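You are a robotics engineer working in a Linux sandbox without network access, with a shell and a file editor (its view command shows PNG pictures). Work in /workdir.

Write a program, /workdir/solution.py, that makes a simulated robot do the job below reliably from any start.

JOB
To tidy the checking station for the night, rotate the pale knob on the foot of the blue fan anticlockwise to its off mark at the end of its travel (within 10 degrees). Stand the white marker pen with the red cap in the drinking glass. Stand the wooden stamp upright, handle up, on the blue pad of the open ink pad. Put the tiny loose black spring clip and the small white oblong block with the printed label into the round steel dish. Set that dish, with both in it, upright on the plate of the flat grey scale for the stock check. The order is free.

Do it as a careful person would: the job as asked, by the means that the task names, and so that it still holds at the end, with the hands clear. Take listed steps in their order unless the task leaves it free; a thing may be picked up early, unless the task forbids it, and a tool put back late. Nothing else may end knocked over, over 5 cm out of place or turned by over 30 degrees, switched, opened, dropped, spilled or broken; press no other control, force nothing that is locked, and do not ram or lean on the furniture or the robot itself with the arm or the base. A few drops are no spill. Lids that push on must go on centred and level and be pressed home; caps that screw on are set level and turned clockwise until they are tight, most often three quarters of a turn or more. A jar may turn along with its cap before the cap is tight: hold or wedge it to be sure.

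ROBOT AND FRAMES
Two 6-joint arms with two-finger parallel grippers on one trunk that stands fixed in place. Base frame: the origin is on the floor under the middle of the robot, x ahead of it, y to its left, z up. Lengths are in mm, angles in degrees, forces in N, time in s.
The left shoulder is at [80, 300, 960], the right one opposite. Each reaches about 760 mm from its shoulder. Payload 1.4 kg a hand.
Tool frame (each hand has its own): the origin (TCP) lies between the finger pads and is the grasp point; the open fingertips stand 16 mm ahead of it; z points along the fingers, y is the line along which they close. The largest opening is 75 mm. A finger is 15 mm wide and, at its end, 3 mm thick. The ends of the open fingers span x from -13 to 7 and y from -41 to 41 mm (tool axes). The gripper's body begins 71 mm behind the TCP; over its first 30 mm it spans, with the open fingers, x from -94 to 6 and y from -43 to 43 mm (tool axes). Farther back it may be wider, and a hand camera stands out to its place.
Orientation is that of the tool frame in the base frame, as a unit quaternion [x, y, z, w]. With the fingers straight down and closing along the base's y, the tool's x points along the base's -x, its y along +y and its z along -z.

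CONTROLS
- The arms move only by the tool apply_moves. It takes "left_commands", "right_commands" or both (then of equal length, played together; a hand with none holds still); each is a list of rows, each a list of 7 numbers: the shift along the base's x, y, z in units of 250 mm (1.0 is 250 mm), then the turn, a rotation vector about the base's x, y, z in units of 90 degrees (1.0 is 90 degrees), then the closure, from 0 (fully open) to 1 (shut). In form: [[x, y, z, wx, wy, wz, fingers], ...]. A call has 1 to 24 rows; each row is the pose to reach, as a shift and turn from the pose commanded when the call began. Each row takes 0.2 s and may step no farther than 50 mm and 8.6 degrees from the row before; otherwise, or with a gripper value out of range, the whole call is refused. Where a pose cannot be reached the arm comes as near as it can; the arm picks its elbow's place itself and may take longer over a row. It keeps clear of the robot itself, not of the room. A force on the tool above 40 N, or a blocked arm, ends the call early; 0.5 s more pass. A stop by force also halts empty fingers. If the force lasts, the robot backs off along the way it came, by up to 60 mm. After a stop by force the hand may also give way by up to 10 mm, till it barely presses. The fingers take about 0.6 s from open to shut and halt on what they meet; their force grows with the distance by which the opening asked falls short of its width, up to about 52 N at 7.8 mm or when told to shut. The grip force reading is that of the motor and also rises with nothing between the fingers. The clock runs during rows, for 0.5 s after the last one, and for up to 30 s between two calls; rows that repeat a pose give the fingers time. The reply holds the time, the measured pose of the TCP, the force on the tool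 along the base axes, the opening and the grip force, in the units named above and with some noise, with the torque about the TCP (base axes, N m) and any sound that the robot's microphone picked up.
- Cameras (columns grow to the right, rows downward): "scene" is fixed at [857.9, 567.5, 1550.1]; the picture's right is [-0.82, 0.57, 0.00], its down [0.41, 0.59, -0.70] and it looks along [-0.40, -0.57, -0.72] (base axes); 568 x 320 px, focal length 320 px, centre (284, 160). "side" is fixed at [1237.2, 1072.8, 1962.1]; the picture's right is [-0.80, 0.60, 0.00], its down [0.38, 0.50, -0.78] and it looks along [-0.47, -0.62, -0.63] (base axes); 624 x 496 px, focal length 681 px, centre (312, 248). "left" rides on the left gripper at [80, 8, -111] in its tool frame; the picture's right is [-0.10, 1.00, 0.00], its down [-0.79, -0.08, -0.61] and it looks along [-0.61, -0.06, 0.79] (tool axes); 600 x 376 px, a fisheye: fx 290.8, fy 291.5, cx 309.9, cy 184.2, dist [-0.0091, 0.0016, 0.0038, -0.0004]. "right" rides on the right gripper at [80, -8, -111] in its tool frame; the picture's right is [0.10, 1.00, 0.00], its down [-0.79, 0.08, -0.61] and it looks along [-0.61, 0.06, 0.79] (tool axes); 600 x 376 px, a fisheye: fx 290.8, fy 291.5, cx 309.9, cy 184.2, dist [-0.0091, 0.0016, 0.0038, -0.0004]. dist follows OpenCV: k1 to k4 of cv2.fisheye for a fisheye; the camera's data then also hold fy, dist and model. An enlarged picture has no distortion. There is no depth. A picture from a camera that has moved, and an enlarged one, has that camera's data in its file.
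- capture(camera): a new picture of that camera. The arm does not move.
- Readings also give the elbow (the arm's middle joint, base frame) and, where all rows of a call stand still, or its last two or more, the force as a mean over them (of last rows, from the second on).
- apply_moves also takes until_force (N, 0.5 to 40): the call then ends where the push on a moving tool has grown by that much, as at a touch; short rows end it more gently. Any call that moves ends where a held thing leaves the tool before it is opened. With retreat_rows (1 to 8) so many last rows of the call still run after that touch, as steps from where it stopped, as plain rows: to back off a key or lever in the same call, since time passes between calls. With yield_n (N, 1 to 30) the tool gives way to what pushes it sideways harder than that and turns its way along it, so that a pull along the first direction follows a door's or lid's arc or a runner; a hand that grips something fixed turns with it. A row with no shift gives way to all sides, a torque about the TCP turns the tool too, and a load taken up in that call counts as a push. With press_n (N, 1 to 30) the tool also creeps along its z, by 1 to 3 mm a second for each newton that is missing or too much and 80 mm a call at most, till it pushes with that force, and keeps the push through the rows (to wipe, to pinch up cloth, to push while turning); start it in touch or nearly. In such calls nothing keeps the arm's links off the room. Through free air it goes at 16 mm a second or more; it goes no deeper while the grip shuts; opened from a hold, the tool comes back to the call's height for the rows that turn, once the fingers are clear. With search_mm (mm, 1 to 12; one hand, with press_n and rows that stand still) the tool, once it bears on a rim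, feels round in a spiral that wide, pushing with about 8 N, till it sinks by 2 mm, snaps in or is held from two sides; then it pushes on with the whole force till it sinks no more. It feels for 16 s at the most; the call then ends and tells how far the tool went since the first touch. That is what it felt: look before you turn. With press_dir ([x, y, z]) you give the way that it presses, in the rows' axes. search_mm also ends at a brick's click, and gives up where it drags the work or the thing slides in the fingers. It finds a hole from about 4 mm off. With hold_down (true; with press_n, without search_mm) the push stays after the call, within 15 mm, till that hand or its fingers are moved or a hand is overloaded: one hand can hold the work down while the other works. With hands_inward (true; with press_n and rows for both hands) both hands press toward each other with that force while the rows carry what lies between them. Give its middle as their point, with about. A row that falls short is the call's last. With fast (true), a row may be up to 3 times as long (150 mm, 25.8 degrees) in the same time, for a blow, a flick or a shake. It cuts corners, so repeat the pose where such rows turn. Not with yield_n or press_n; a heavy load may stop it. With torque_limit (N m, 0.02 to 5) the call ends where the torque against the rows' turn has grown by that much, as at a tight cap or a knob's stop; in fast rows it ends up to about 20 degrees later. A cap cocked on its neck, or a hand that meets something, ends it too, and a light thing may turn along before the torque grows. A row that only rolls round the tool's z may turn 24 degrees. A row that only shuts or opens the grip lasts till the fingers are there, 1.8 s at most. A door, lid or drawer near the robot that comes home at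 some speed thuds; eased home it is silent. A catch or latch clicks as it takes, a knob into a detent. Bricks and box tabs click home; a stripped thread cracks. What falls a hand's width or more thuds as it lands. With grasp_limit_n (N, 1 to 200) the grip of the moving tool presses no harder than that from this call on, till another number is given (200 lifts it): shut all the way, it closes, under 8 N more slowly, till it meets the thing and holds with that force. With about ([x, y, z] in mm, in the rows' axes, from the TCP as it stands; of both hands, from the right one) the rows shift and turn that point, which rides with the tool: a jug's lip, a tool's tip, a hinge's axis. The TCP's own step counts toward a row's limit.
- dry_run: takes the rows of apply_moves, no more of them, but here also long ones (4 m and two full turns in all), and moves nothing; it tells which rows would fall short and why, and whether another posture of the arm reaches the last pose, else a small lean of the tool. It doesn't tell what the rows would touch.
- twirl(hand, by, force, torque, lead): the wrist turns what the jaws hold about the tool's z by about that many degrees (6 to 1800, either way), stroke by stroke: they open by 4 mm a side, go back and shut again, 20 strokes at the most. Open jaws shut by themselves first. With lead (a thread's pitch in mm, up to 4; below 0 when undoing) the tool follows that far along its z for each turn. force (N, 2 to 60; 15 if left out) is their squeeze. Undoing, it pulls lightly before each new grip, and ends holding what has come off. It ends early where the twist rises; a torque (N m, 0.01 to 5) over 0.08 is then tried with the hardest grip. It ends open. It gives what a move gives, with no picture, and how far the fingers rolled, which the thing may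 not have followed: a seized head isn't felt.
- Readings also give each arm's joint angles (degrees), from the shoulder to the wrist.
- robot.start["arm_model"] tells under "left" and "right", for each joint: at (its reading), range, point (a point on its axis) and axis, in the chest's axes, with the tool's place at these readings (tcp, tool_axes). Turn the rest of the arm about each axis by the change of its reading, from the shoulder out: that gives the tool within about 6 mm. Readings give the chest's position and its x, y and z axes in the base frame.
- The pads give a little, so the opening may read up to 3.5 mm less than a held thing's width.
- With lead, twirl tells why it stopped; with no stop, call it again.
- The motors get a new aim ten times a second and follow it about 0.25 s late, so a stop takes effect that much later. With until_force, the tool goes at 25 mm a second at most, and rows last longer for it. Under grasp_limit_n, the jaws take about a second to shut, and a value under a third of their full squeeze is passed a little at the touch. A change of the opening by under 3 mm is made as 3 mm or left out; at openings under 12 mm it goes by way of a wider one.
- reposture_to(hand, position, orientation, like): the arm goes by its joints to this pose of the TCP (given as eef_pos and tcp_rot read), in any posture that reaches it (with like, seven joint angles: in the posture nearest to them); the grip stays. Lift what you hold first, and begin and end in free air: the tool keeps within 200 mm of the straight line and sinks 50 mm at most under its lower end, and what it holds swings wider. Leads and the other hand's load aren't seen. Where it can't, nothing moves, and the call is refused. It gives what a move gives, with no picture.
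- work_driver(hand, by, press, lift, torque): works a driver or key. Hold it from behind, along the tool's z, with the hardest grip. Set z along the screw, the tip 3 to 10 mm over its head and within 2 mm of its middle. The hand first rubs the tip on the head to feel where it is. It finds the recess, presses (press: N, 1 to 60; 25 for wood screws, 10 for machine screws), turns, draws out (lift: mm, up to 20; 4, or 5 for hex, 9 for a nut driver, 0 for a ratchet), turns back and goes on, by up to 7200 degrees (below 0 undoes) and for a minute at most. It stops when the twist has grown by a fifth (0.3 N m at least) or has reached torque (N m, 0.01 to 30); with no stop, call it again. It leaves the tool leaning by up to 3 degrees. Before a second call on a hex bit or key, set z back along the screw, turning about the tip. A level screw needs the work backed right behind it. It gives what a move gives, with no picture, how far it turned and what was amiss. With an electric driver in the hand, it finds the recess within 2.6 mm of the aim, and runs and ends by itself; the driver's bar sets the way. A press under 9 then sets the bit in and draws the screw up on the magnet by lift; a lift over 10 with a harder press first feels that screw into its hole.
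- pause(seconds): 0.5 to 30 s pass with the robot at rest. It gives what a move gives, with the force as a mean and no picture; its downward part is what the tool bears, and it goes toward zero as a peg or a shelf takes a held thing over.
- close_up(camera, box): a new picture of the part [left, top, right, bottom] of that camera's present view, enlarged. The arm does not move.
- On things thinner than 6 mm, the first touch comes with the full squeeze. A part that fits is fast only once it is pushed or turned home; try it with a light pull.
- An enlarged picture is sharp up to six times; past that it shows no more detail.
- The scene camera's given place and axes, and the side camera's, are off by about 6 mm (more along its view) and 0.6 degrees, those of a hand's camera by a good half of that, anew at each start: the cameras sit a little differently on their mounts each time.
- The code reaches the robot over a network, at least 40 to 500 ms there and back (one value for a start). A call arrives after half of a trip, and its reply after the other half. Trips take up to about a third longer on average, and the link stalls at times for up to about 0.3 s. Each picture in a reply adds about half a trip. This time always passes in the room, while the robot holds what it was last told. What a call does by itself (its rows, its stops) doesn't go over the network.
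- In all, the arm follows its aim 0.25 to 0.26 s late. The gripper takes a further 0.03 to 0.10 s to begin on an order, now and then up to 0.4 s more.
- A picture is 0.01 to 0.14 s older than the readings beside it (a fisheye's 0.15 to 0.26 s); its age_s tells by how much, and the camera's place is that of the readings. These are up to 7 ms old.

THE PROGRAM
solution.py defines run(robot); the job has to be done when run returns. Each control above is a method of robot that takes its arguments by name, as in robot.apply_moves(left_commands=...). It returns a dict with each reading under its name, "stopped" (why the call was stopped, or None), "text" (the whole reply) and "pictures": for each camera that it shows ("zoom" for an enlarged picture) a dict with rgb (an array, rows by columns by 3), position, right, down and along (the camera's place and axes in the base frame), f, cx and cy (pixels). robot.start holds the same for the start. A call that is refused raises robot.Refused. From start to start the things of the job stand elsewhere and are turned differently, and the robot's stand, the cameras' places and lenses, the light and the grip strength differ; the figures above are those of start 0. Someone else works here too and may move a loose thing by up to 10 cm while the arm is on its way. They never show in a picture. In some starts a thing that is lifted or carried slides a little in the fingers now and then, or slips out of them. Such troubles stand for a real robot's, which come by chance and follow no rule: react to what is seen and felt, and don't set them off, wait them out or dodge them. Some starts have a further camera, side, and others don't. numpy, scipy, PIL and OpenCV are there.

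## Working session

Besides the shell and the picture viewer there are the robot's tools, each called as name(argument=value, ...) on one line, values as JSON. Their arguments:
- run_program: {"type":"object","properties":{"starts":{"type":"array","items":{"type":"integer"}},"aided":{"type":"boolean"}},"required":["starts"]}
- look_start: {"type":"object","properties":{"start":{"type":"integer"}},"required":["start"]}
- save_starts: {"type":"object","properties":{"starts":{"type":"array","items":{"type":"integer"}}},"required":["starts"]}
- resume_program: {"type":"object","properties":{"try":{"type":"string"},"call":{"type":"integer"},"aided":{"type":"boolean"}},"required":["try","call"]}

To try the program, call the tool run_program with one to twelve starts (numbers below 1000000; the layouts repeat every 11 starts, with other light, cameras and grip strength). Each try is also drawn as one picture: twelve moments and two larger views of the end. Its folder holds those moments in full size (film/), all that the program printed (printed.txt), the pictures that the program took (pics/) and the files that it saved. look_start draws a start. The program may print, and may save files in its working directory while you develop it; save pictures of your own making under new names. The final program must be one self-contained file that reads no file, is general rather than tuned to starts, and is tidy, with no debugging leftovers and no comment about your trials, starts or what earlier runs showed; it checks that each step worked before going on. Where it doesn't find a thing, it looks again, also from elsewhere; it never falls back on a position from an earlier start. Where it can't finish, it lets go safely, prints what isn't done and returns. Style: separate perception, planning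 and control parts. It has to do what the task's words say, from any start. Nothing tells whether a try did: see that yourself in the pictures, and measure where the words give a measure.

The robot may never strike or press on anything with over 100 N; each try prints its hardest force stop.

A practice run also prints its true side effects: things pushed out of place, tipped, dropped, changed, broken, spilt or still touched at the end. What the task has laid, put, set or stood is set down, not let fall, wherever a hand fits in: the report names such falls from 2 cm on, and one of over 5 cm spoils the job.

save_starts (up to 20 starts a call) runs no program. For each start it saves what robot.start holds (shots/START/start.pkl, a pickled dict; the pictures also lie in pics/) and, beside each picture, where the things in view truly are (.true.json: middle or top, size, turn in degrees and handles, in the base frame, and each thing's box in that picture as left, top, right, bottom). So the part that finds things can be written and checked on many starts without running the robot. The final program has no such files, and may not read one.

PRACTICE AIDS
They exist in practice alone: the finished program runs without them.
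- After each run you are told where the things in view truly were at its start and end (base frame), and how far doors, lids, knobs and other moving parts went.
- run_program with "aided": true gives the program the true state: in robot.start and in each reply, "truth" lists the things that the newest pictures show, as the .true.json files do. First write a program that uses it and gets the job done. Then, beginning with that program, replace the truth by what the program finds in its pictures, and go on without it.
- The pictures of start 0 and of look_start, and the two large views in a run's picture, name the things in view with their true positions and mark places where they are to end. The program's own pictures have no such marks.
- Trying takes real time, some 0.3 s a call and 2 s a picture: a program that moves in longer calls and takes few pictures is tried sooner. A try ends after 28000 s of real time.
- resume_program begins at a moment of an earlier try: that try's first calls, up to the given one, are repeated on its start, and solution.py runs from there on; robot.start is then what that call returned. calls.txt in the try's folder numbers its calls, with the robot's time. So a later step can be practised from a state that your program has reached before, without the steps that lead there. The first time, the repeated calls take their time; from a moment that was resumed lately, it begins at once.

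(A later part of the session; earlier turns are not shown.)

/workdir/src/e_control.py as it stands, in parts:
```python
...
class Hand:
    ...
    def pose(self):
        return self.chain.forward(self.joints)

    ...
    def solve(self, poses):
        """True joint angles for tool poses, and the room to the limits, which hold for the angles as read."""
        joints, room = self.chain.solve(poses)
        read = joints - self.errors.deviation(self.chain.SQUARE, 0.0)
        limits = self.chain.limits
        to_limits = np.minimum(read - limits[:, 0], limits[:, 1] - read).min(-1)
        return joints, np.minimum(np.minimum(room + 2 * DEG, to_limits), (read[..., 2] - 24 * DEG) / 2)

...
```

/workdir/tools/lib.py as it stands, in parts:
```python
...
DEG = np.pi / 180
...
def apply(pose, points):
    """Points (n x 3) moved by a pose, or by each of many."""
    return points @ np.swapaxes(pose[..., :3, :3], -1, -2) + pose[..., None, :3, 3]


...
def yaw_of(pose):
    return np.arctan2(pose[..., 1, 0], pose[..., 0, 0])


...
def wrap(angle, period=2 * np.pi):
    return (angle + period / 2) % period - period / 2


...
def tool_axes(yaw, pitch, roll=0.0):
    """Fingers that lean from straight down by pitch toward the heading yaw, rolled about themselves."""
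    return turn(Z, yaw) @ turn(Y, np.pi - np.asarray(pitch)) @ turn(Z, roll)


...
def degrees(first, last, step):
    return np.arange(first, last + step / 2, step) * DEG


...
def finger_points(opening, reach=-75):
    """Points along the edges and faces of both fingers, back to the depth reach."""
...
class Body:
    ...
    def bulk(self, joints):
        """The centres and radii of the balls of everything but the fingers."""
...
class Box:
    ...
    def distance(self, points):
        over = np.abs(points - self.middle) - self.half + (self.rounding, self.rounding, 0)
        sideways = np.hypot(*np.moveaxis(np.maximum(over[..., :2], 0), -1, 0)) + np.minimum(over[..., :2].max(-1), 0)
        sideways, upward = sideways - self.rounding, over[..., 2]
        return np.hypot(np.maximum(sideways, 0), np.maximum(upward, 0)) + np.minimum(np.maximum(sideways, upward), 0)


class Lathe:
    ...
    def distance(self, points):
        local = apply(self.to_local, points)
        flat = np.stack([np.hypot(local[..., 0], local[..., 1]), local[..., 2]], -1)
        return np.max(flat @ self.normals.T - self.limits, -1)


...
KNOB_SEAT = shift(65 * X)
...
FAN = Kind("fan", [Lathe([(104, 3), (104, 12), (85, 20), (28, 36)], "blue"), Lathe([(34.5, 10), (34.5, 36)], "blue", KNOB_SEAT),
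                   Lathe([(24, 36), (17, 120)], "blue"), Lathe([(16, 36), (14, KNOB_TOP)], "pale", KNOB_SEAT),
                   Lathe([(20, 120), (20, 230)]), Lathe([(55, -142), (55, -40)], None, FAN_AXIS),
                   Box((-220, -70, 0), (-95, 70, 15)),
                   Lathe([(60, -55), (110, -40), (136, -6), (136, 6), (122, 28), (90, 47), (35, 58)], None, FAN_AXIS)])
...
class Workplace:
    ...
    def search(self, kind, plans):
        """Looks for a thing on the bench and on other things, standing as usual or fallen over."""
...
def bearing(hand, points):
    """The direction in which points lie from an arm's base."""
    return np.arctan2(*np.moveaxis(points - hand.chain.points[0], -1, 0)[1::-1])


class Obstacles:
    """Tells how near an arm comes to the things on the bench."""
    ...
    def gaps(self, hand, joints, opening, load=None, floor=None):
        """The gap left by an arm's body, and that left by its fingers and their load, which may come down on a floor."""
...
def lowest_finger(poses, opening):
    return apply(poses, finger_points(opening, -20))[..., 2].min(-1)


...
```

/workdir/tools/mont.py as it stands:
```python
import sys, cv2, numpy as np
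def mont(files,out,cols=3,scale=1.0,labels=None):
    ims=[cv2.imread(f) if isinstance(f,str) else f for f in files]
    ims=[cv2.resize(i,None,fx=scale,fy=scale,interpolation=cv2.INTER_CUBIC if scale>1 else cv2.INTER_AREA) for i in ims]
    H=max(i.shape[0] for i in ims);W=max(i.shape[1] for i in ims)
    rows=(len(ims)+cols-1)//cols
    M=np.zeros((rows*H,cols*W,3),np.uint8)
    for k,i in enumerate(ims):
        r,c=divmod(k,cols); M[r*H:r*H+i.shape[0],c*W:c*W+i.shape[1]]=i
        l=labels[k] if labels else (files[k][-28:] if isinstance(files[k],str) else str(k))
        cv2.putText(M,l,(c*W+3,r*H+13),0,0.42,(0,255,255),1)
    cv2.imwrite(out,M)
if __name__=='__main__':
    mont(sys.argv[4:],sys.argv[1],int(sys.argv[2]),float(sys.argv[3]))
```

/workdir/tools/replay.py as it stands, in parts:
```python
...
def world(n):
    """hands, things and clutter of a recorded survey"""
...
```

run_program(starts=[100,104,105], aided=true)

```text
start 100: the program ran to its end; ended at 429 s after 263 calls; force stops 0; side effects: none; picture: runs/008_start100/film.png
truly, at the start (base frame, mm): desk fan speed dial middle [743.0, -127.0, 807.0], turned to 80.0 degrees (shut 0.0, open 120.0); marker pen middle [410.0, 225.0, 769.0], turned -171.0 degrees; tumbler middle [702.0, 205.0, 806.0], turned -127.0 degrees; rubber stamp middle [528.0, 242.0, 799.0], turned -83.0 degrees; ink pad top [481.0, 113.0, 774.0], turned -88.0 degrees; spare clip middle [652.0, 0.0, 767.0], turned -90.0 degrees; steel parts dish middle [428.0, -282.0, 781.0], turned 170.0 degrees; LED driver middle [572.0, -198.0, 771.0], turned 103.0 degrees; check scale pan top [503.0, -50.0, 778.0], turned -90.0 degrees; check scale tare button middle [399.0, -105.0, 779.0], slid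 to -0.0 (shut 0.0, open 2.0); ink pad middle [517.0, 114.0, 768.0], turned -88.0 degrees; check scale middle [485.0, -50.0, 769.0], turned -90.0 degrees; spring clip middle [683.0, 473.0, 783.0], turned to -0.0 degrees (shut 0.0, open 145.0); downlight housing middle [665.0, 550.0, 780.0], turned -77.0 degrees; housing's polybag middle [682.0, 538.0, 775.0]; desk fan middle [783.0, -184.0, 959.0], turned -145.0 degrees
truly, at the end (base frame, mm): desk fan speed dial middle [743.0, -126.0, 807.0], turned to 0.0 degrees (shut 0.0, open 120.0); marker pen middle [410.0, 225.0, 769.0], turned -171.0 degrees; tumbler middle [702.0, 205.0, 806.0], turned -127.0 degrees; rubber stamp middle [528.0, 242.0, 799.0], turned -83.0 degrees; ink pad top [481.0, 113.0, 774.0], turned -88.0 degrees; spare clip middle [652.0, 0.0, 767.0], turned -90.0 degrees; steel parts dish middle [428.0, -282.0, 781.0], turned 170.0 degrees; LED driver middle [572.0, -198.0, 771.0], turned 103.0 degrees; check scale pan top [503.0, -50.0, 778.0], turned -90.0 degrees; check scale tare button middle [399.0, -105.0, 779.0], slid to -0.0 (shut 0.0, open 2.0)
truly, parts that move: desk fan speed dial turns from 0 (shut) to 120 (open) degrees: 80 at the start, 0 to 80 on the way, 0 at the end; check scale tare button slides from 0 (shut) to 2 (open) mm: -0 at the start, -0 to -0 on the way, -0 at the end; spring clip turns from 0 (shut) to 145 (open) degrees: -0 at the start, -0 to -0 on the way, -0 at the end; desk fan vanes turns from 0 (shut) to 180 (open) degrees: 26191.7 at the start, 26191.7 to 985233 on the way, 985233 at the end; clear key slides from 0 (shut) to 7 (open) mm: -0 at the start, -0 to -0 on the way, -0 at the end; spring clip turns from 0 (shut) to 145 (open) degrees: -0 at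 the start, -0 to -0 on the way, -0 at the end; spring clip turns from 0 (shut) to 145 (open) degrees: -0 at the start, -0 to -0 on the way, -0 at the end; count key slides from 0 (shut) to 7 (open) mm: -0 at the start, -0 to -0 on the way, -0 at the end
knob the fan's knob does not come to its off mark

start 104: the program ran to its end; ended at 226 s after 144 calls; force stops 0; side effects: none; picture: runs/008_start104/film.png
truly, at the start (base frame, mm): desk fan speed dial middle [743.0, -127.0, 807.0], turned to 80.0 degrees (shut 0.0, open 120.0); marker pen middle [426.0, 263.0, 769.0], turned -143.0 degrees; tumbler middle [672.0, 127.0, 806.0], turned 114.0 degrees; rubber stamp middle [439.0, 363.0, 799.0], turned -65.0 degrees; ink pad top [443.0, 116.0, 774.0], turned -76.0 degrees; spare clip middle [652.0, 0.0, 767.0], turned -90.0 degrees; steel parts dish middle [470.0, -282.0, 781.0], turned 75.0 degrees; LED driver middle [600.0, -230.0, 771.0], turned -90.0 degrees; check scale pan top [503.0, -50.0, 778.0], turned -90.0 degrees; check scale tare button middle [399.0, -105.0, 779.0], slid to -0.0 (shut 0.0, open 2.0); ink pad middle [478.0, 125.0, 768.0], turned -76.0 degrees; check scale middle [485.0, -50.0, 769.0], turned -90.0 degrees; spring clip middle [683.0, 473.0, 783.0], turned to -0.0 degrees (shut 0.0, open 145.0); downlight housing middle [665.0, 550.0, 780.0], turned -77.0 degrees; housing's polybag middle [682.0, 538.0, 775.0]; desk fan middle [783.0, -184.0, 959.0], turned -145.0 degrees
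truly, at the end (base frame, mm): desk fan speed dial middle [743.0, -126.0, 807.0], turned to 0.0 degrees (shut 0.0, open 120.0); marker pen middle [426.0, 263.0, 769.0], turned -143.0 degrees; tumbler middle [672.0, 127.0, 806.0], turned 114.0 degrees; rubber stamp middle [439.0, 363.0, 799.0], turned -65.0 degrees; ink pad top [443.0, 116.0, 774.0], turned -76.0 degrees; spare clip middle [652.0, 0.0, 767.0], turned -90.0 degrees; steel parts dish middle [470.0, -282.0, 781.0], turned 75.0 degrees; LED driver middle [600.0, -230.0, 771.0], turned -90.0 degrees; check scale pan top [503.0, -50.0, 778.0], turned -90.0 degrees; check scale tare button middle [399.0, -105.0, 779.0], slid to -0.0 (shut 0.0, open 2.0); ink pad middle [478.0, 125.0, 768.0], turned -76.0 degrees
truly, parts that move: desk fan speed dial turns from 0 (shut) to 120 (open) degrees: 80 at the start, -0 to 80 on the way, 0 at the end; check scale tare button slides from 0 (shut) to 2 (open) mm: -0 at the start, -0 to -0 on the way, -0 at the end; spring clip turns from 0 (shut) to 145 (open) degrees: -0 at the start, -0 to -0 on the way, -0 at the end; desk fan vanes turns from 0 (shut) to 180 (open) degrees: 26115.8 at the start, 26115.8 to 349181 on the way, 349181 at the end; clear key slides from 0 (shut) to 7 (open) mm: -0 at the start, -0 to -0 on the way, -0 at the end; spring clip turns from 0 (shut) to 145 (open) degrees: -0 at the start, -0 to -0 on the way, -0 at the end; spring clip turns from 0 (shut) to 145 (open) degrees: -0 at the start, -0 to -0 on the way, -0 at the end; count key slides from 0 (shut) to 7 (open) mm: -0 at the start, -0 to -0 on the way, -0 at the end

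start 105: the program ran to its end; ended at 499 s after 342 calls; force stops 0; side effects: none; picture: runs/008_start105/film.png
truly, at the start (base frame, mm): desk fan speed dial middle [693.0, -277.0, 807.0], turned to 80.0 degrees (shut 0.0, open 120.0); marker pen middle [330.0, 20.0, 769.0], turned -90.0 degrees; tumbler middle [620.0, 123.0, 806.0], turned 99.0 degrees; crate stand middle [102.0, 1765.0, 305.0], turned -90.0 degrees; rubber stamp middle [328.0, 184.0, 799.0], turned -111.0 degrees; ink pad top [431.0, 54.0, 774.0], turned -89.0 degrees; spare clip middle [602.0, -150.0, 767.0], turned -90.0 degrees; steel parts dish middle [376.0, -414.0, 781.0], turned -113.0 degrees; LED driver middle [527.0, -369.0, 771.0], turned -94.0 degrees; check scale pan top [453.0, -200.0, 778.0], turned -90.0 degrees; check scale tare button middle [349.0, -255.0, 779.0], slid to -0.0 (shut 0.0, open 2.0); check scale middle [435.0, -200.0, 769.0], turned -90.0 degrees; spring clip middle [633.0, 323.0, 783.0], turned to -0.0 degrees (shut 0.0, open 145.0); downlight housing middle [615.0, 400.0, 780.0], turned -77.0 degrees; housing's polybag middle [632.0, 388.0, 775.0]; ink pad middle [467.0, 55.0, 768.0], turned -89.0 degrees
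truly, at the end (base frame, mm): desk fan speed dial middle [700.0, -276.0, 807.0], turned to 0.0 degrees (shut 0.0, open 120.0); marker pen middle [330.0, 20.0, 769.0], turned -90.0 degrees; tumbler middle [620.0, 123.0, 806.0], turned 99.0 degrees; crate stand middle [102.0, 1765.0, 305.0], turned -90.0 degrees; rubber stamp middle [328.0, 184.0, 799.0], turned -111.0 degrees; ink pad top [431.0, 54.0, 774.0], turned -89.0 degrees; spare clip middle [602.0, -150.0, 767.0], turned -90.0 degrees; steel parts dish middle [376.0, -414.0, 781.0], turned -113.0 degrees; LED driver middle [527.0, -369.0, 771.0], turned -94.0 degrees; check scale pan top [453.0, -200.0, 778.0], turned -90.0 degrees; check scale tare button middle [349.0, -255.0, 779.0], slid to -0.0 (shut 0.0, open 2.0); check scale middle [435.0, -200.0, 769.0], turned -90.0 degrees; downlight housing middle [615.0, 400.0, 780.0], turned -77.0 degrees
truly, parts that move: desk fan speed dial turns from 0 (shut) to 120 (open) degrees: 80 at the start, 0 to 80 on the way, 0 at the end; check scale tare button slides from 0 (shut) to 2 (open) mm: -0 at the start, -0 to -0 on the way, -0 at the end; spring clip turns from 0 (shut) to 145 (open) degrees: -0 at the start, -0 to -0 on the way, -0 at the end; clear key slides from 0 (shut) to 7 (open) mm: -0 at the start, -0 to -0 on the way, -0 at the end; count key slides from 0 (shut) to 7 (open) mm: -0 at the start, -0 to -0 on the way, -0 at the end; desk fan vanes turns from 0 (shut) to 180 (open) degrees: 26166.4 at the start, 26166.4 to 1.07741e+06 on the way, 1.07741e+06 at the end; spring clip turns from 0 (shut) to 145 (open) degrees: -0 at the start, -0 to -0 on the way, -0 at the end; spring clip turns from 0 (shut) to 145 (open) degrees: -0 at the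 start, -0 to -0 on the way, -0 at the end
knob the fan's knob does not come to its off mark
```

```bash
cd /workdir; sed -n 1,60p runs/008_start100/log.txt | cut -c1-170; grep -h read_knob runs/008_start10[45]/log.txt | cut -c1-150; python tools/mont.py v/a.png 6 1 $(ls runs/008_start100/fit_*knob* | head -12) $(ls runs/008_start105/fit_*knob* | head -12)
```

```text
[42 63s] calib [-6.   4.4  0.2] support 690 model [-0.5  0.8  0. ]
[42 63s] survey fan [ 759. -186.] 0.76; scale [471. -55.] 0.74; dish [ 409. -282.] 0.81; ink pad [466. 108.] 0.83; counter [704. -14.] 0.70; glass [687. 199.] 0.50; block
[42 63s] plan_route 2 legs to r [ 657.9 -114.1  851.6] p50 j5 24 j6 -67 r20 
[50 108s] calib [-0.2  0.6 -0.6] support 139 model [ 0.  0. -0.]
[51 108s] plan_route 3 legs to r [ 632.4 -124.6  867.8] p60 j5 21 j6 103 r14 
[56 120s] calib [ 0.9  0.1 -0.6] support 174 model [-0.  0.  0.]
[57 120s] read_knob knob [ 726.4 -131.1  760. ] yaw -122 tilt 0 q0.80 setting 67.6 true 80.0 
[57 120s] plan_stroke cost 1.8 start -122 yaw -11 r [ 703.1 -133.2  823.3] p66 j5 31 j6 -29 r17 
[57 120s] plan_route 3 legs to r [ 671.1 -124.8  837.3] p66 j5 33 j6 -28 r24 
[66 137s] calib [-0.4 -0.6  0.1] support 128 model [-0.   0.1  0. ]
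[67 137s] read_knob knob [ 725.9 -131.3  760. ] yaw -132 tilt 0 q0.68 setting 77.6 true 80.0 
[68 141s] line [ 698.4 -130.7  828.3] miss [-0.4 -0.1  2.4] 
[72 145s] settle [-0.4  0.  -0.9] 
[73 147s] line [ 698.4 -130.7  823.3] miss [-0.5  0.3  0.1] 
[73 147s] settle [-0.5  0.3  0.1] 
[74 148s] angle left 79 off [-0.2 -0.3  0.7] F 0.0 felt [-8.5, -2.8, 2.0] 
[75 150s]   REPLY apply_moves None ['heard: click']
[75 150s] angle left 64 off [-0.5 -0.9  0.5] F 0.7 felt [-6.3, -2.7, 0.8] 
[76 151s] angle left 62 off [-0.2 -0.6  1.1] F 0.6 felt [-9.0, -3.5, 2.0] 
[77 152s] angle left 61 off [0.2 0.4 1.2] F 1.3 felt [-7.5, -0.2, 2.9] 
[78 153s] angle left 61 off [ 0.  -0.1  0.1] F 2.0 felt [-8.0, -0.8, 2.0] 
[79 154s] angle left 57 off [0.4 1.  1.1] F 2.7 felt [-10.7, -1.9, 2.4] 
[80 156s] angle left 53 off [0.8 2.4 1.7] F 3.4 felt [-11.3, -1.7, 2.7] 
[81 157s] angle left 52 off [ 1.   3.1 -0.4] F 2.7 felt [-3.8, 2.0, 2.0] 
[82 158s] angle left 48 off [ 0.9  3.9 -0.4] F 3.4 felt [-0.6, 3.7, 1.5] 
[83 159s] angle left 45 off [0.9 5.  1. ] F 4.1 felt [-11.2, -1.0, 2.3] 
[84 160s] angle left 42 off [0.8 6.5 2. ] F 4.8 felt [-17.6, -3.8, 3.8] 
[85 161s] angle left 19 off [-3.1 10.3  3.2] F 5.5 felt [-9.2, 0.1, 1.4] 
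[86 164s] line [ 695.1 -128.5  842.5] miss [-1.   0.5 -7.9] 
[86 164s] plan_route 1 legs to r [ 657.9 -114.1  851.6] p50 j5 24 j6 -67 r20 
[93 172s] calib [ 0.   0.3 -1. ] support 145 model [0.1 0.  0.1]
[94 172s] plan_route 2 legs to r [ 632.4 -124.6  867.8] p60 j5 21 j6 103 r14 
[103 187s] calib [ 0.2  0.  -0.4] support 197 model [-0.  0.  0.]
[104 187s] read_knob knob [ 726.5 -130.8  760. ] yaw -114 tilt 0 q0.67 setting 59.2 true 59.9 
[104 187s] plan_stroke cost 1.8 start -114 yaw -11 r [ 704.2 -134.6  823.3] p66 j5 31 j6 -29 r17 
[104 187s] plan_route 2 legs to r [ 671.7 -127.1  837.3] p66 j5 32 j6 -28 r24 
[107 197s] calib [-0.3 -0.6  0.4] support 147 model [-0.   0.1 -0.1]
[108 197s] read_knob knob [ 726.2 -131.3  760. ] yaw -126 tilt 0 q0.61 setting 71.1 true 60.0 
[109 201s] line [ 699.3 -133.1  828.3] miss [-0.4  0.7  3.1] 
[110 202s] settle [-0.6 -0.7 -0.4] 
[111 204s] line [ 699.3 -133.1  823.3] miss [-0. -0.  4.] 
[113 206s] settle [-0.7 -0.2  0.3] 
[114 208s] angle left 62 off [0.5 1.  6.4] F 0.0 felt [-6.9, -2.7, 2.4] 
[115 209s] angle left 65 off [0.4 0.7 1.6] F 0.0 felt [-9.0, -2.5, 1.9] 
[116 210s] angle left 63 off [0.6 1.1 1.1] F 0.7 felt [-9.5, -2.7, 2.5] 
[117 211s] angle left 63 off [ 0.6  1.1 -0.1] F 1.4 felt [-2.8, 1.4, 1.6] 
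[118 212s] angle left 61 off [ 0.7  1.3 -0.1] F 2.1 felt [-1.8, 1.8, 0.1] 
[119 213s] angle left 60 off [ 0.6  1.2 -0.4] F 2.8 felt [-7.9, -1.0, 2.7] 
[120 215s] angle left 59 off [ 0.6  1.2 -0.3] F 3.5 felt [-8.7, -0.6, 2.1] 
[121 216s] angle left 57 off [0.7 1.6 1.6] F 4.2 felt [-10.4, -0.8, 3.0] 
[122 217s] angle left 56 off [0.9 2.2 1.4] F 4.9 felt [-7.5, 2.3, 1.4] 
[123 218s] angle left 53 off [0.9 2.8 2. ] F 5.6 felt [-11.0, -0.1, 1.9] 
[124 219s] angle left 52 off [1.  3.1 2.4] F 6.3 felt [-13.7, -0.8, 2.4] 
[125 220s] angle left 50 off [1.  3.4 1.1] F 7.0 felt [-8.5, 2.0, 2.0] 
[126 222s] angle left 47 off [1.  4.3 1.5] F 7.7 felt [-5.3, 4.1, 1.8] 
[127 223s] angle left 42 off [0.8 6.7 1.5] F 8.4 felt [-14.2, -0.4, 2.3] 
[128 224s] angle left 27 off [-0.6 10.7  0.4] F 6.7 felt [-12.9, -1.5, 1.9] 
[129 226s] line [ 696.2 -127.5  839.7] miss [-3.  -0.7 -7.8] 
[129 226s] plan_route 1 legs to r [ 657.9 -114.1  851.6] p50 j5 24 j6 -67 r20 
[136 234s] calib [ 0.1  0.  -0.7] support 192 model [0.1 0.1 0.1]
[52 106s] read_knob knob [ 748.7 -101.2  760. ] yaw -138 tilt 0 q0.88 setting 82.6 true 80.0 
[55 111s] read_knob knob [ 749.8 -100.9  760. ] yaw -137 tilt 0 q0.70 setting 82.2 true 80.0 
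[78 139s] read_knob knob [ 748.1 -101.4  760. ] yaw 111 tilt 0 q0.72 setting 14.0 true 39.8 
[81 144s] read_knob knob [ 748.2 -101.5  760. ] yaw 110 tilt 0 q0.59 setting 14.6 true 39.8 
[111 180s] read_knob knob [ 748.2 -102.   760. ] yaw 145 tilt 0 q0.73 setting -19.8 true 19.4 
[114 184s] read_knob knob [ 748.1 -101.4  760. ] yaw -104 tilt 0 q0.59 setting 48.6 true 19.4 
[141 216s] read_knob knob [ 750.5 -101.2  760. ] yaw 127 tilt 0 q0.79 setting -2.1 true 0.0 
[59 112s] read_knob knob [ 680.2 -289.4  760. ] yaw -133 tilt 0 q0.72 setting 73.5 true 80.0 
[68 126s] read_knob knob [ 680.1 -289.7  760. ] yaw -133 tilt 0 q0.59 setting 73.3 true 80.0 
[102 168s] read_knob knob [ 679.9 -289.7  760. ] yaw -135 tilt 0 q0.70 setting 75.5 true 70.9 
[111 183s] read_knob knob [ 679.6 -289.5  760. ] yaw -125 tilt 0 q0.56 setting 64.8 true 70.4 
[151 230s] read_knob knob [ 679.5 -288.5  760. ] yaw -118 tilt 0 q0.73 setting 58.5 true 60.0 
[160 244s] read_knob knob [ 679.2 -288.6  760. ] yaw -119 tilt 0 q0.60 setting 59.4 true 60.0 
[188 281s] read_knob knob [ 679.4 -289.2  760. ] yaw -133 tilt 0 q0.61 setting 73.6 true 59.9 
[197 296s] read_knob knob [ 679.2 -288.7  760. ] yaw -163 tilt 0 q0.55 setting 103.3 true 60.0 
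[229 336s] read_knob knob [ 679.2 -288.2  760. ] yaw -119 tilt 0 q0.74 setting 59.0 true 59.9 
[238 351s] read_knob knob [ 678.9 -288.2  760. ] yaw -122 tilt 0 q0.60 setting 62.6 true 60.0 
[267 389s] read_knob knob [ 678.9 -288.4  760. ] yaw -90 tilt 0 q0.72 setting 30.6 true 59.9 
[276 404s] read_knob knob [ 678.9 -288.4  760. ] yaw -90 tilt 0 q0.58 setting 29.9 true 60.0 
[304 441s] read_knob knob [ 686.6 -287.   760. ] yaw 109 tilt 0 q0.69 setting 11.3 true 9.3 
[313 455s] read_knob knob [ 686.2 -287.   760. ] yaw 109 tilt 0 q0.57 setting 11.5 true 9.3 
[340 492s] read_knob knob [ 686.3 -287.1  760. ] yaw 120 tilt 0 q0.70 setting 0.1 true 0.0 
```

View /workdir/v/a.png

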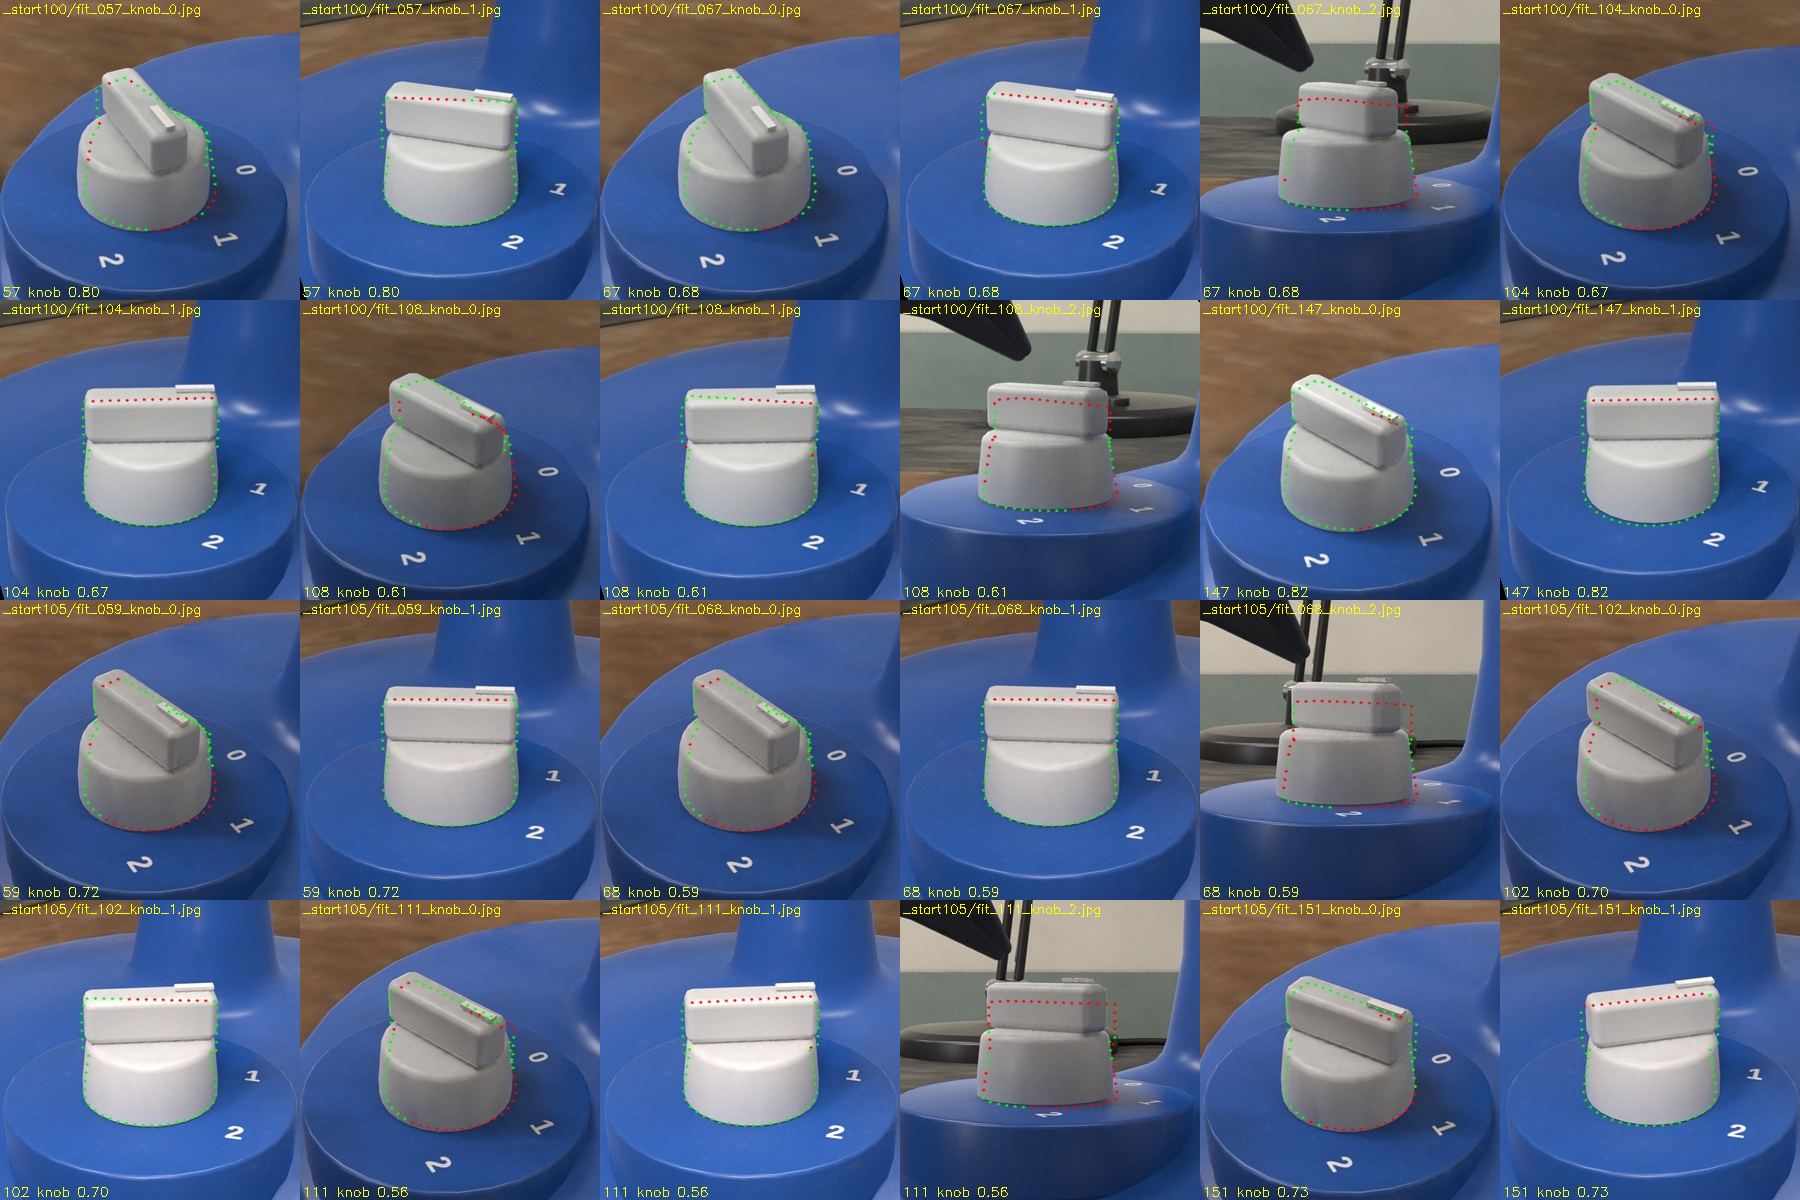

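```bash
cd /workdir && cat > /tmp/p4.py <<'E'
import sys; sys.path.insert(0,'/workdir/tools')
from replay import *
for n in sys.argv[1:]:
    hands,T,cl=world(n); h=hands['right']; ob=Obstacles(T.values(),cl)
    axis=(T[FAN].pose@KNOB_SEAT)[:3,3]; b=bearing(h,axis); line=f"{n} rad {np.hypot(*(axis-h.chain.points[0])[:2]):.0f} b {np.degrees(b):.0f} back {np.degrees(wrap(yaw_of(T[FAN].pose)+np.pi)):.0f}:"
    for low in (809,):
      for roll in (-20,0,20):
        for pitch in (54,60,66,72):
            ys=degrees(-60,80,2); P=tool_axes(ys,pitch*DEG,roll*DEG)
            P[:,:3,3]=axis-P[:,:3,:3]@np.array([0,0,7.]); P[:,2,3]=0; P[:,2,3]=low-lowest_finger(P,32)
            j,room=h.solve(P); bo,f=ob.gaps(h,j,48,None,821)
            ok=(room>3*DEG)&(bo>6)&(f>4)
            if ok.any():
                runs=np.split(np.where(ok)[0],np.where(np.diff(np.where(ok)[0])>1)[0]+1); r=max(runs,key=len)
                line+=f" r{roll}p{pitch}[{np.degrees(ys[r[0]]):.0f},{np.degrees(ys[r[-1]]):.0f}]"
    print(line)
E
python /tmp/p4.py 100 101 102 103 104 105 106 107 108 109 110
```

```text
100 rad 690 b 14 back -57:
101 rad 680 b 11 back -54:
102 rad 643 b 15 back -57:
103 rad 711 b 14 back -55:
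104 rad 717 b 16 back -54:
105 rad 620 b 1 back -57: r-20p72[-58,-52] r0p66[-50,-46]
106 rad 666 b 20 back -54:
107 rad 641 b 15 back -56:
108 rad 709 b 16 back -54:
109 rad 660 b 19 back -57:
110 rad 718 b 17 back -56:
```

```bash
cd /workdir && cat > /tmp/p5.py <<'E'
import sys; sys.path.insert(0,'/workdir/tools')
from replay import *
for n in sys.argv[1:]:
    hands,T,cl=world(n); h=hands['right']; ob=Obstacles(T.values(),cl)
    axis=(T[FAN].pose@KNOB_SEAT)[:3,3]
    for pitch in (54,60,66,72):
      for roll in (-30,0,30):
        ys=degrees(-30,50,20); P=tool_axes(ys,pitch*DEG,roll*DEG)
        P[:,:3,3]=axis-P[:,:3,:3]@np.array([0,0,7.]); P[:,2,3]=0; P[:,2,3]=809-lowest_finger(P,32)
        j,room=h.solve(P); c,r=h.body.bulk(j); out=''
        for i in range(len(ys)):
            d={t.kind.name:(t.distance(c[i])-r) for t in T.values()}; k=min(d,key=lambda k:d[k].min())
            fp=apply(P[i],finger_points(48)); e={t.kind.name:t.distance(fp).min() for t in T.values()}; m=min(e,key=e.get)
            out+=f" | {np.degrees(ys[i]):.0f}: r{np.degrees(room[i]):.0f} {k[:3]}#{d[k].argmin()} {d[k].min():.0f} {m[:3]} {e[m]:.0f}"
        print(n,pitch,roll,out)
E
python /tmp/p5.py 100; python - <<'E'
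import sys; sys.path.insert(0,'/workdir/tools')
from replay import *
hands,T,cl=world(100); c,r=hands['right'].body.on_tool; print(len(c)); print([(i,*c[i].round().tolist(),r[i]) for i in (0,7,8,14,15,18,30,31,32,35)])
E
```

```text
100 54 -30  | -30: r-6 fan#15 -1 fan -29 | -10: r-6 fan#15 -12 fan -26 | 10: r10 fan#19 -16 fan -23 | 30: r11 fan#49 -44 fan -27 | 50: r1 fan#49 -88 fan -33
100 54 0  | -30: r-6 fan#15 -7 fan -30 | -10: r1 fan#15 -36 fan -37 | 10: r10 fan#15 -49 fan -33 | 30: r7 fan#49 -68 fan -37 | 50: r-6 fan#49 -72 fan -38
100 54 30  | -30: r-6 fan#18 -18 fan -29 | -10: r9 fan#17 -32 fan -34 | 10: r12 fan#49 -46 fan -39 | 30: r4 fan#49 -87 fan -44 | 50: r-6 fan#49 -53 fan -45
100 60 -30  | -30: r-6 fan#15 7 fan -17 | -10: r7 fan#15 -4 fan -17 | 10: r16 fan#15 -10 fan -18 | 30: r17 fan#49 -36 fan -24 | 50: r10 fan#49 -77 fan -33
100 60 0  | -30: r-6 fan#15 -3 fan -20 | -10: r11 fan#15 -25 fan -32 | 10: r16 fan#15 -40 fan -33 | 30: r14 fan#49 -57 fan -35 | 50: r0 fan#49 -62 fan -40
100 60 30  | -30: r1 fan#18 -9 fan -18 | -10: r16 fan#17 -21 fan -26 | 10: r18 fan#17 -36 fan -33 | 30: r12 fan#49 -75 fan -41 | 50: r-6 fan#17 -51 fan -47
100 66 -30  | -30: r-6 fan#15 15 fan -5 | -10: r13 fan#15 6 fan -8 | 10: r21 fan#15 -3 fan -12 | 30: r21 fan#49 -23 fan -20 | 50: r15 fan#49 -60 fan -31
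100 66 0  | -30: r-6 sca#0 -3 fan -8 | -10: r16 fan#15 -13 fan -25 | 10: r21 fan#15 -31 fan -29 | 30: r19 fan#49 -43 fan -30 | 50: r9 fan#49 -53 fan -41
100 66 30  | -30: r9 fan#18 3 fan -6 | -10: r20 fan#17 -10 fan -16 | 10: r22 fan#17 -27 fan -27 | 30: r17 fan#49 -56 fan -37 | 50: r1 fan#18 -47 fan -43
100 72 -30  | -30: r-6 sca#4 0 fan 4 | -10: r17 blo#4 5 fan 2 | 10: r24 fan#15 4 fan -5 | 30: r24 fan#49 -10 fan -16 | 50: r19 fan#49 -44 fan -30
100 72 0  | -30: r5 sca#2 -3 fan 3 | -10: r20 sca#0 -6 fan -14 | 10: r24 fan#15 -20 fan -24 | 30: r22 fan#15 -33 fan -25 | 50: r14 fan#49 -37 fan -34
100 72 30  | -30: r14 cli#4 10 fan 4 | -10: r23 sca#0 -2 fan -6 | 10: r25 fan#17 -18 fan -19 | 30: r21 fan#49 -37 fan -32 | 50: r8 fan#18 -45 fan -38
36
[(0, 100.0, -19.0, -122.0, np.float64(4.0)), (7, 77.0, 2.0, -119.0, np.float64(4.0)), (8, -10.0, 0.0, -121.0, np.float64(6.0)), (14, 89.0, -9.0, -121.0, np.float64(6.0)), (15, -86.0, -38.0, -81.0, np.float64(14.0)), (18, -86.0, 38.0, -81.0, np.float64(14.0)), (30, -2.0, 38.0, -81.0, np.float64(14.0)), (31, -84.0, 0.0, -102.0, np.float64(18.0)), (32, -44.0, 0.0, -110.0, np.float64(32.0)), (35, -44.0, 0.0, -185.0, np.float64(32.0))]
```

```bash
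cd /workdir && cat > /tmp/kl.py <<'E'
import sys,re
for f in sys.argv[1:]:
    print(f); line=''
    for l in open(f):
        m=re.search(r'left (\S+) off \[(.*?)\] F (\S+) felt \[(.*?),(.*?),',l)
        if m: o=[float(x) for x in m[2].split()]; line+=f" {m[1]}/{o[0]:.0f},{o[1]:.0f},{o[2]:.0f}/{float(m[4]):.0f},{float(m[5]):.0f}"
        elif 'click' in l: line+=' CLICK'
        elif 'read_knob' in l:
            if line: print('   ',line)
            if line or not 'first' in dir(): print('  true',l.split('true')[1].strip()); first=1
            line=''
E
python /tmp/kl.py runs/008_start10*/log.txt; grep -h "plan_stroke" runs/008_start10*/log.txt | head -3
```

```text
runs/008_start100/log.txt
  true 80.0
     79/-0,-0,1/-8,-3 CLICK 64/-0,-1,0/-6,-3 62/-0,-1,1/-9,-4 61/0,0,1/-8,-0 61/0,-0,0/-8,-1 57/0,1,1/-11,-2 53/1,2,2/-11,-2 52/1,3,-0/-4,2 48/1,4,-0/-1,4 45/1,5,1/-11,-1 42/1,6,2/-18,-4 19/-3,10,3/-9,0
  true 59.9
     62/0,1,6/-7,-3 65/0,1,2/-9,-2 63/1,1,1/-10,-3 63/1,1,-0/-3,1 61/1,1,-0/-2,2 60/1,1,-0/-8,-1 59/1,1,-0/-9,-1 57/1,2,2/-10,-1 56/1,2,1/-8,2 53/1,3,2/-11,-0 52/1,3,2/-14,-1 50/1,3,1/-8,2 47/1,4,2/-5,4 42/1,7,2/-14,-0 27/-1,11,0/-13,-2
  true 60.0
     62/2,3,9/-7,-3
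  true 60.0
     65/0,0,1/1,1 65/0,0,1/-8,-2 63/2,3,1/-8,-2 62/1,2,-1/2,4 60/1,2,-0/-2,2 59/1,2,-0/-4,2 57/1,2,2/-6,0 56/1,2,2/-3,3 56/0,1,-0/-2,4 56/0,1,1/-11,-0 55/0,1,0/-8,2 46/1,3,4/-13,-0 29/-1,6,5/-5,3
  true 42.5
     17/-0,0,4/-14,-5 CLICK -2/-1,1,6/-2,-1 -10/-0,1,6/-11,-4 -15/-0,0,7/-10,-4 -17/0,0,7/2,2 -16/0,0,7/-10,-3 -19/0,0,7/-4,-0 -20/0,0,8/-5,-1
  true 0.0
runs/008_start104/log.txt
     93/-2,-1,-0/-6,-1 92/-2,-1,-0/-5,-0 91/-2,-2,-0/-3,2 89/-2,-1,-0/-5,2 86/-2,-1,-0/-4,4 85/-2,-1,-0/-2,5 83/-2,-1,-0/-8,4 81/-1,-1,-0/-10,2 CLICK 30/3,-30,3/2,0
  true 39.8
     33/0,-5,-4/-12,-3 33/0,-5,-4/-10,-2 30/1,-4,-4/-8,-2 30/1,-5,-3/-3,0 30/1,-5,-3/-4,-0 29/1,-4,-2/2,2 29/1,-4,-2/2,2 28/1,-4,-2/-4,-0 26/1,-3,-2/-5,-2 15/0,-0,5/0,1 13/0,0,6/-9,-3 -30/-4,2,17/-6,-2
  true 19.4
     CLICK -5/4,-4,6/-14,-4
  true 0.0
runs/008_start105/log.txt
     93/-0,-0,1/-6,-0 90/0,0,1/-6,0 86/0,0,1/-6,1 81/1,0,1/-7,2 78/1,1,1/-5,3 78/0,0,1/-10,3 76/1,1,1/-11,3 75/1,0,1/-9,3 73/1,1,1/-13,4 73/1,1,1/-12,4 70/1,1,1/-14,4 69/1,2,1/-13,5 69/1,2,1/-14,4
  true 70.9
     CLICK 78/0,0,2/-6,1 77/0,0,1/-6,-1 76/0,0,1/-9,0 75/0,0,1/-10,1 74/0,0,1/-10,2 73/0,0,1/-11,1 72/0,0,1/-8,1 70/0,0,1/-13,2 68/0,0,1/-14,4 68/0,0,1/-15,3 67/0,0,1/-15,3 66/0,0,1/-17,5 66/0,0,1/-18,5 65/-0,-0,1/-16,5
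  true 60.0
     72/-1,-2,0/-9,-1 69/-2,-2,-1/-9,0 67/-2,-3,-2/-9,0 67/-3,-4,-2/-9,-0 66/-3,-5,-2/-9,1 64/-4,-5,-2/-5,2 63/-4,-6,-2/-4,3 62/-4,-7,-3/-4,4
  true 59.9
     91/-3,-1,-0/-11,-0 87/-3,-2,-0/-10,-0 85/-2,-2,0/-8,1 67/-1,-1,2/-6,2 67/-0,-0,1/-11,1 69/0,0,1/-8,2 69/0,0,1/-8,2 68/-0,-0,1/-12,2 66/0,0,1/-11,3 66/-0,-0,1/-12,4 65/-0,-0,1/-13,3 65/-1,-1,1/-19,3 65/-1,-1,1/-14,4 63/-1,-1,1/-18,4 63/-1,-1,1/-17,4
  true 59.9
     72/-1,-1,1/-9,0 69/-0,-1,1/-10,-0 70/-0,-0,1/-8,2 67/-0,-0,1/-10,2 69/-0,-0,1/-8,3 68/-0,-0,1/-14,3 66/-0,-0,1/-10,4 66/-0,-0,1/-12,4 65/-0,-0,1/-11,4 63/-0,-0,1/-14,4 63/-0,-1,1/-16,4 62/-0,-0,1/-16,3 62/-0,-0,1/-18,4
  true 59.9
     26/0,-2,5/-6,-1 9/1,-3,6/-7,-1 -8/2,-3,6/-6,-0 CLICK -24/3,-2,6/-6,-1
  true 9.3
     CLICK 23/1,-5,-2/-7,-3 20/1,-4,-1/-2,-1 17/1,-3,-1/-1,-0 12/1,-3,1/-5,0 5/2,-3,2/-4,-2 6/2,-4,2/-9,-2 8/2,-5,2/-5,-1 8/2,-5,2/-9,-3 8/2,-5,2/-6,-2
  true 0.0
[57 120s] plan_stroke cost 1.8 start -122 yaw -11 r [ 703.1 -133.2  823.3] p66 j5 31 j6 -29 r17 
[104 187s] plan_stroke cost 1.8 start -114 yaw -11 r [ 704.2 -134.6  823.3] p66 j5 31 j6 -29 r17 
[147 249s] plan_stroke cost 1.8 start -115 yaw -11 r [ 704.3 -133.9  823.3] p66 j5 31 j6 -29 r17 
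```

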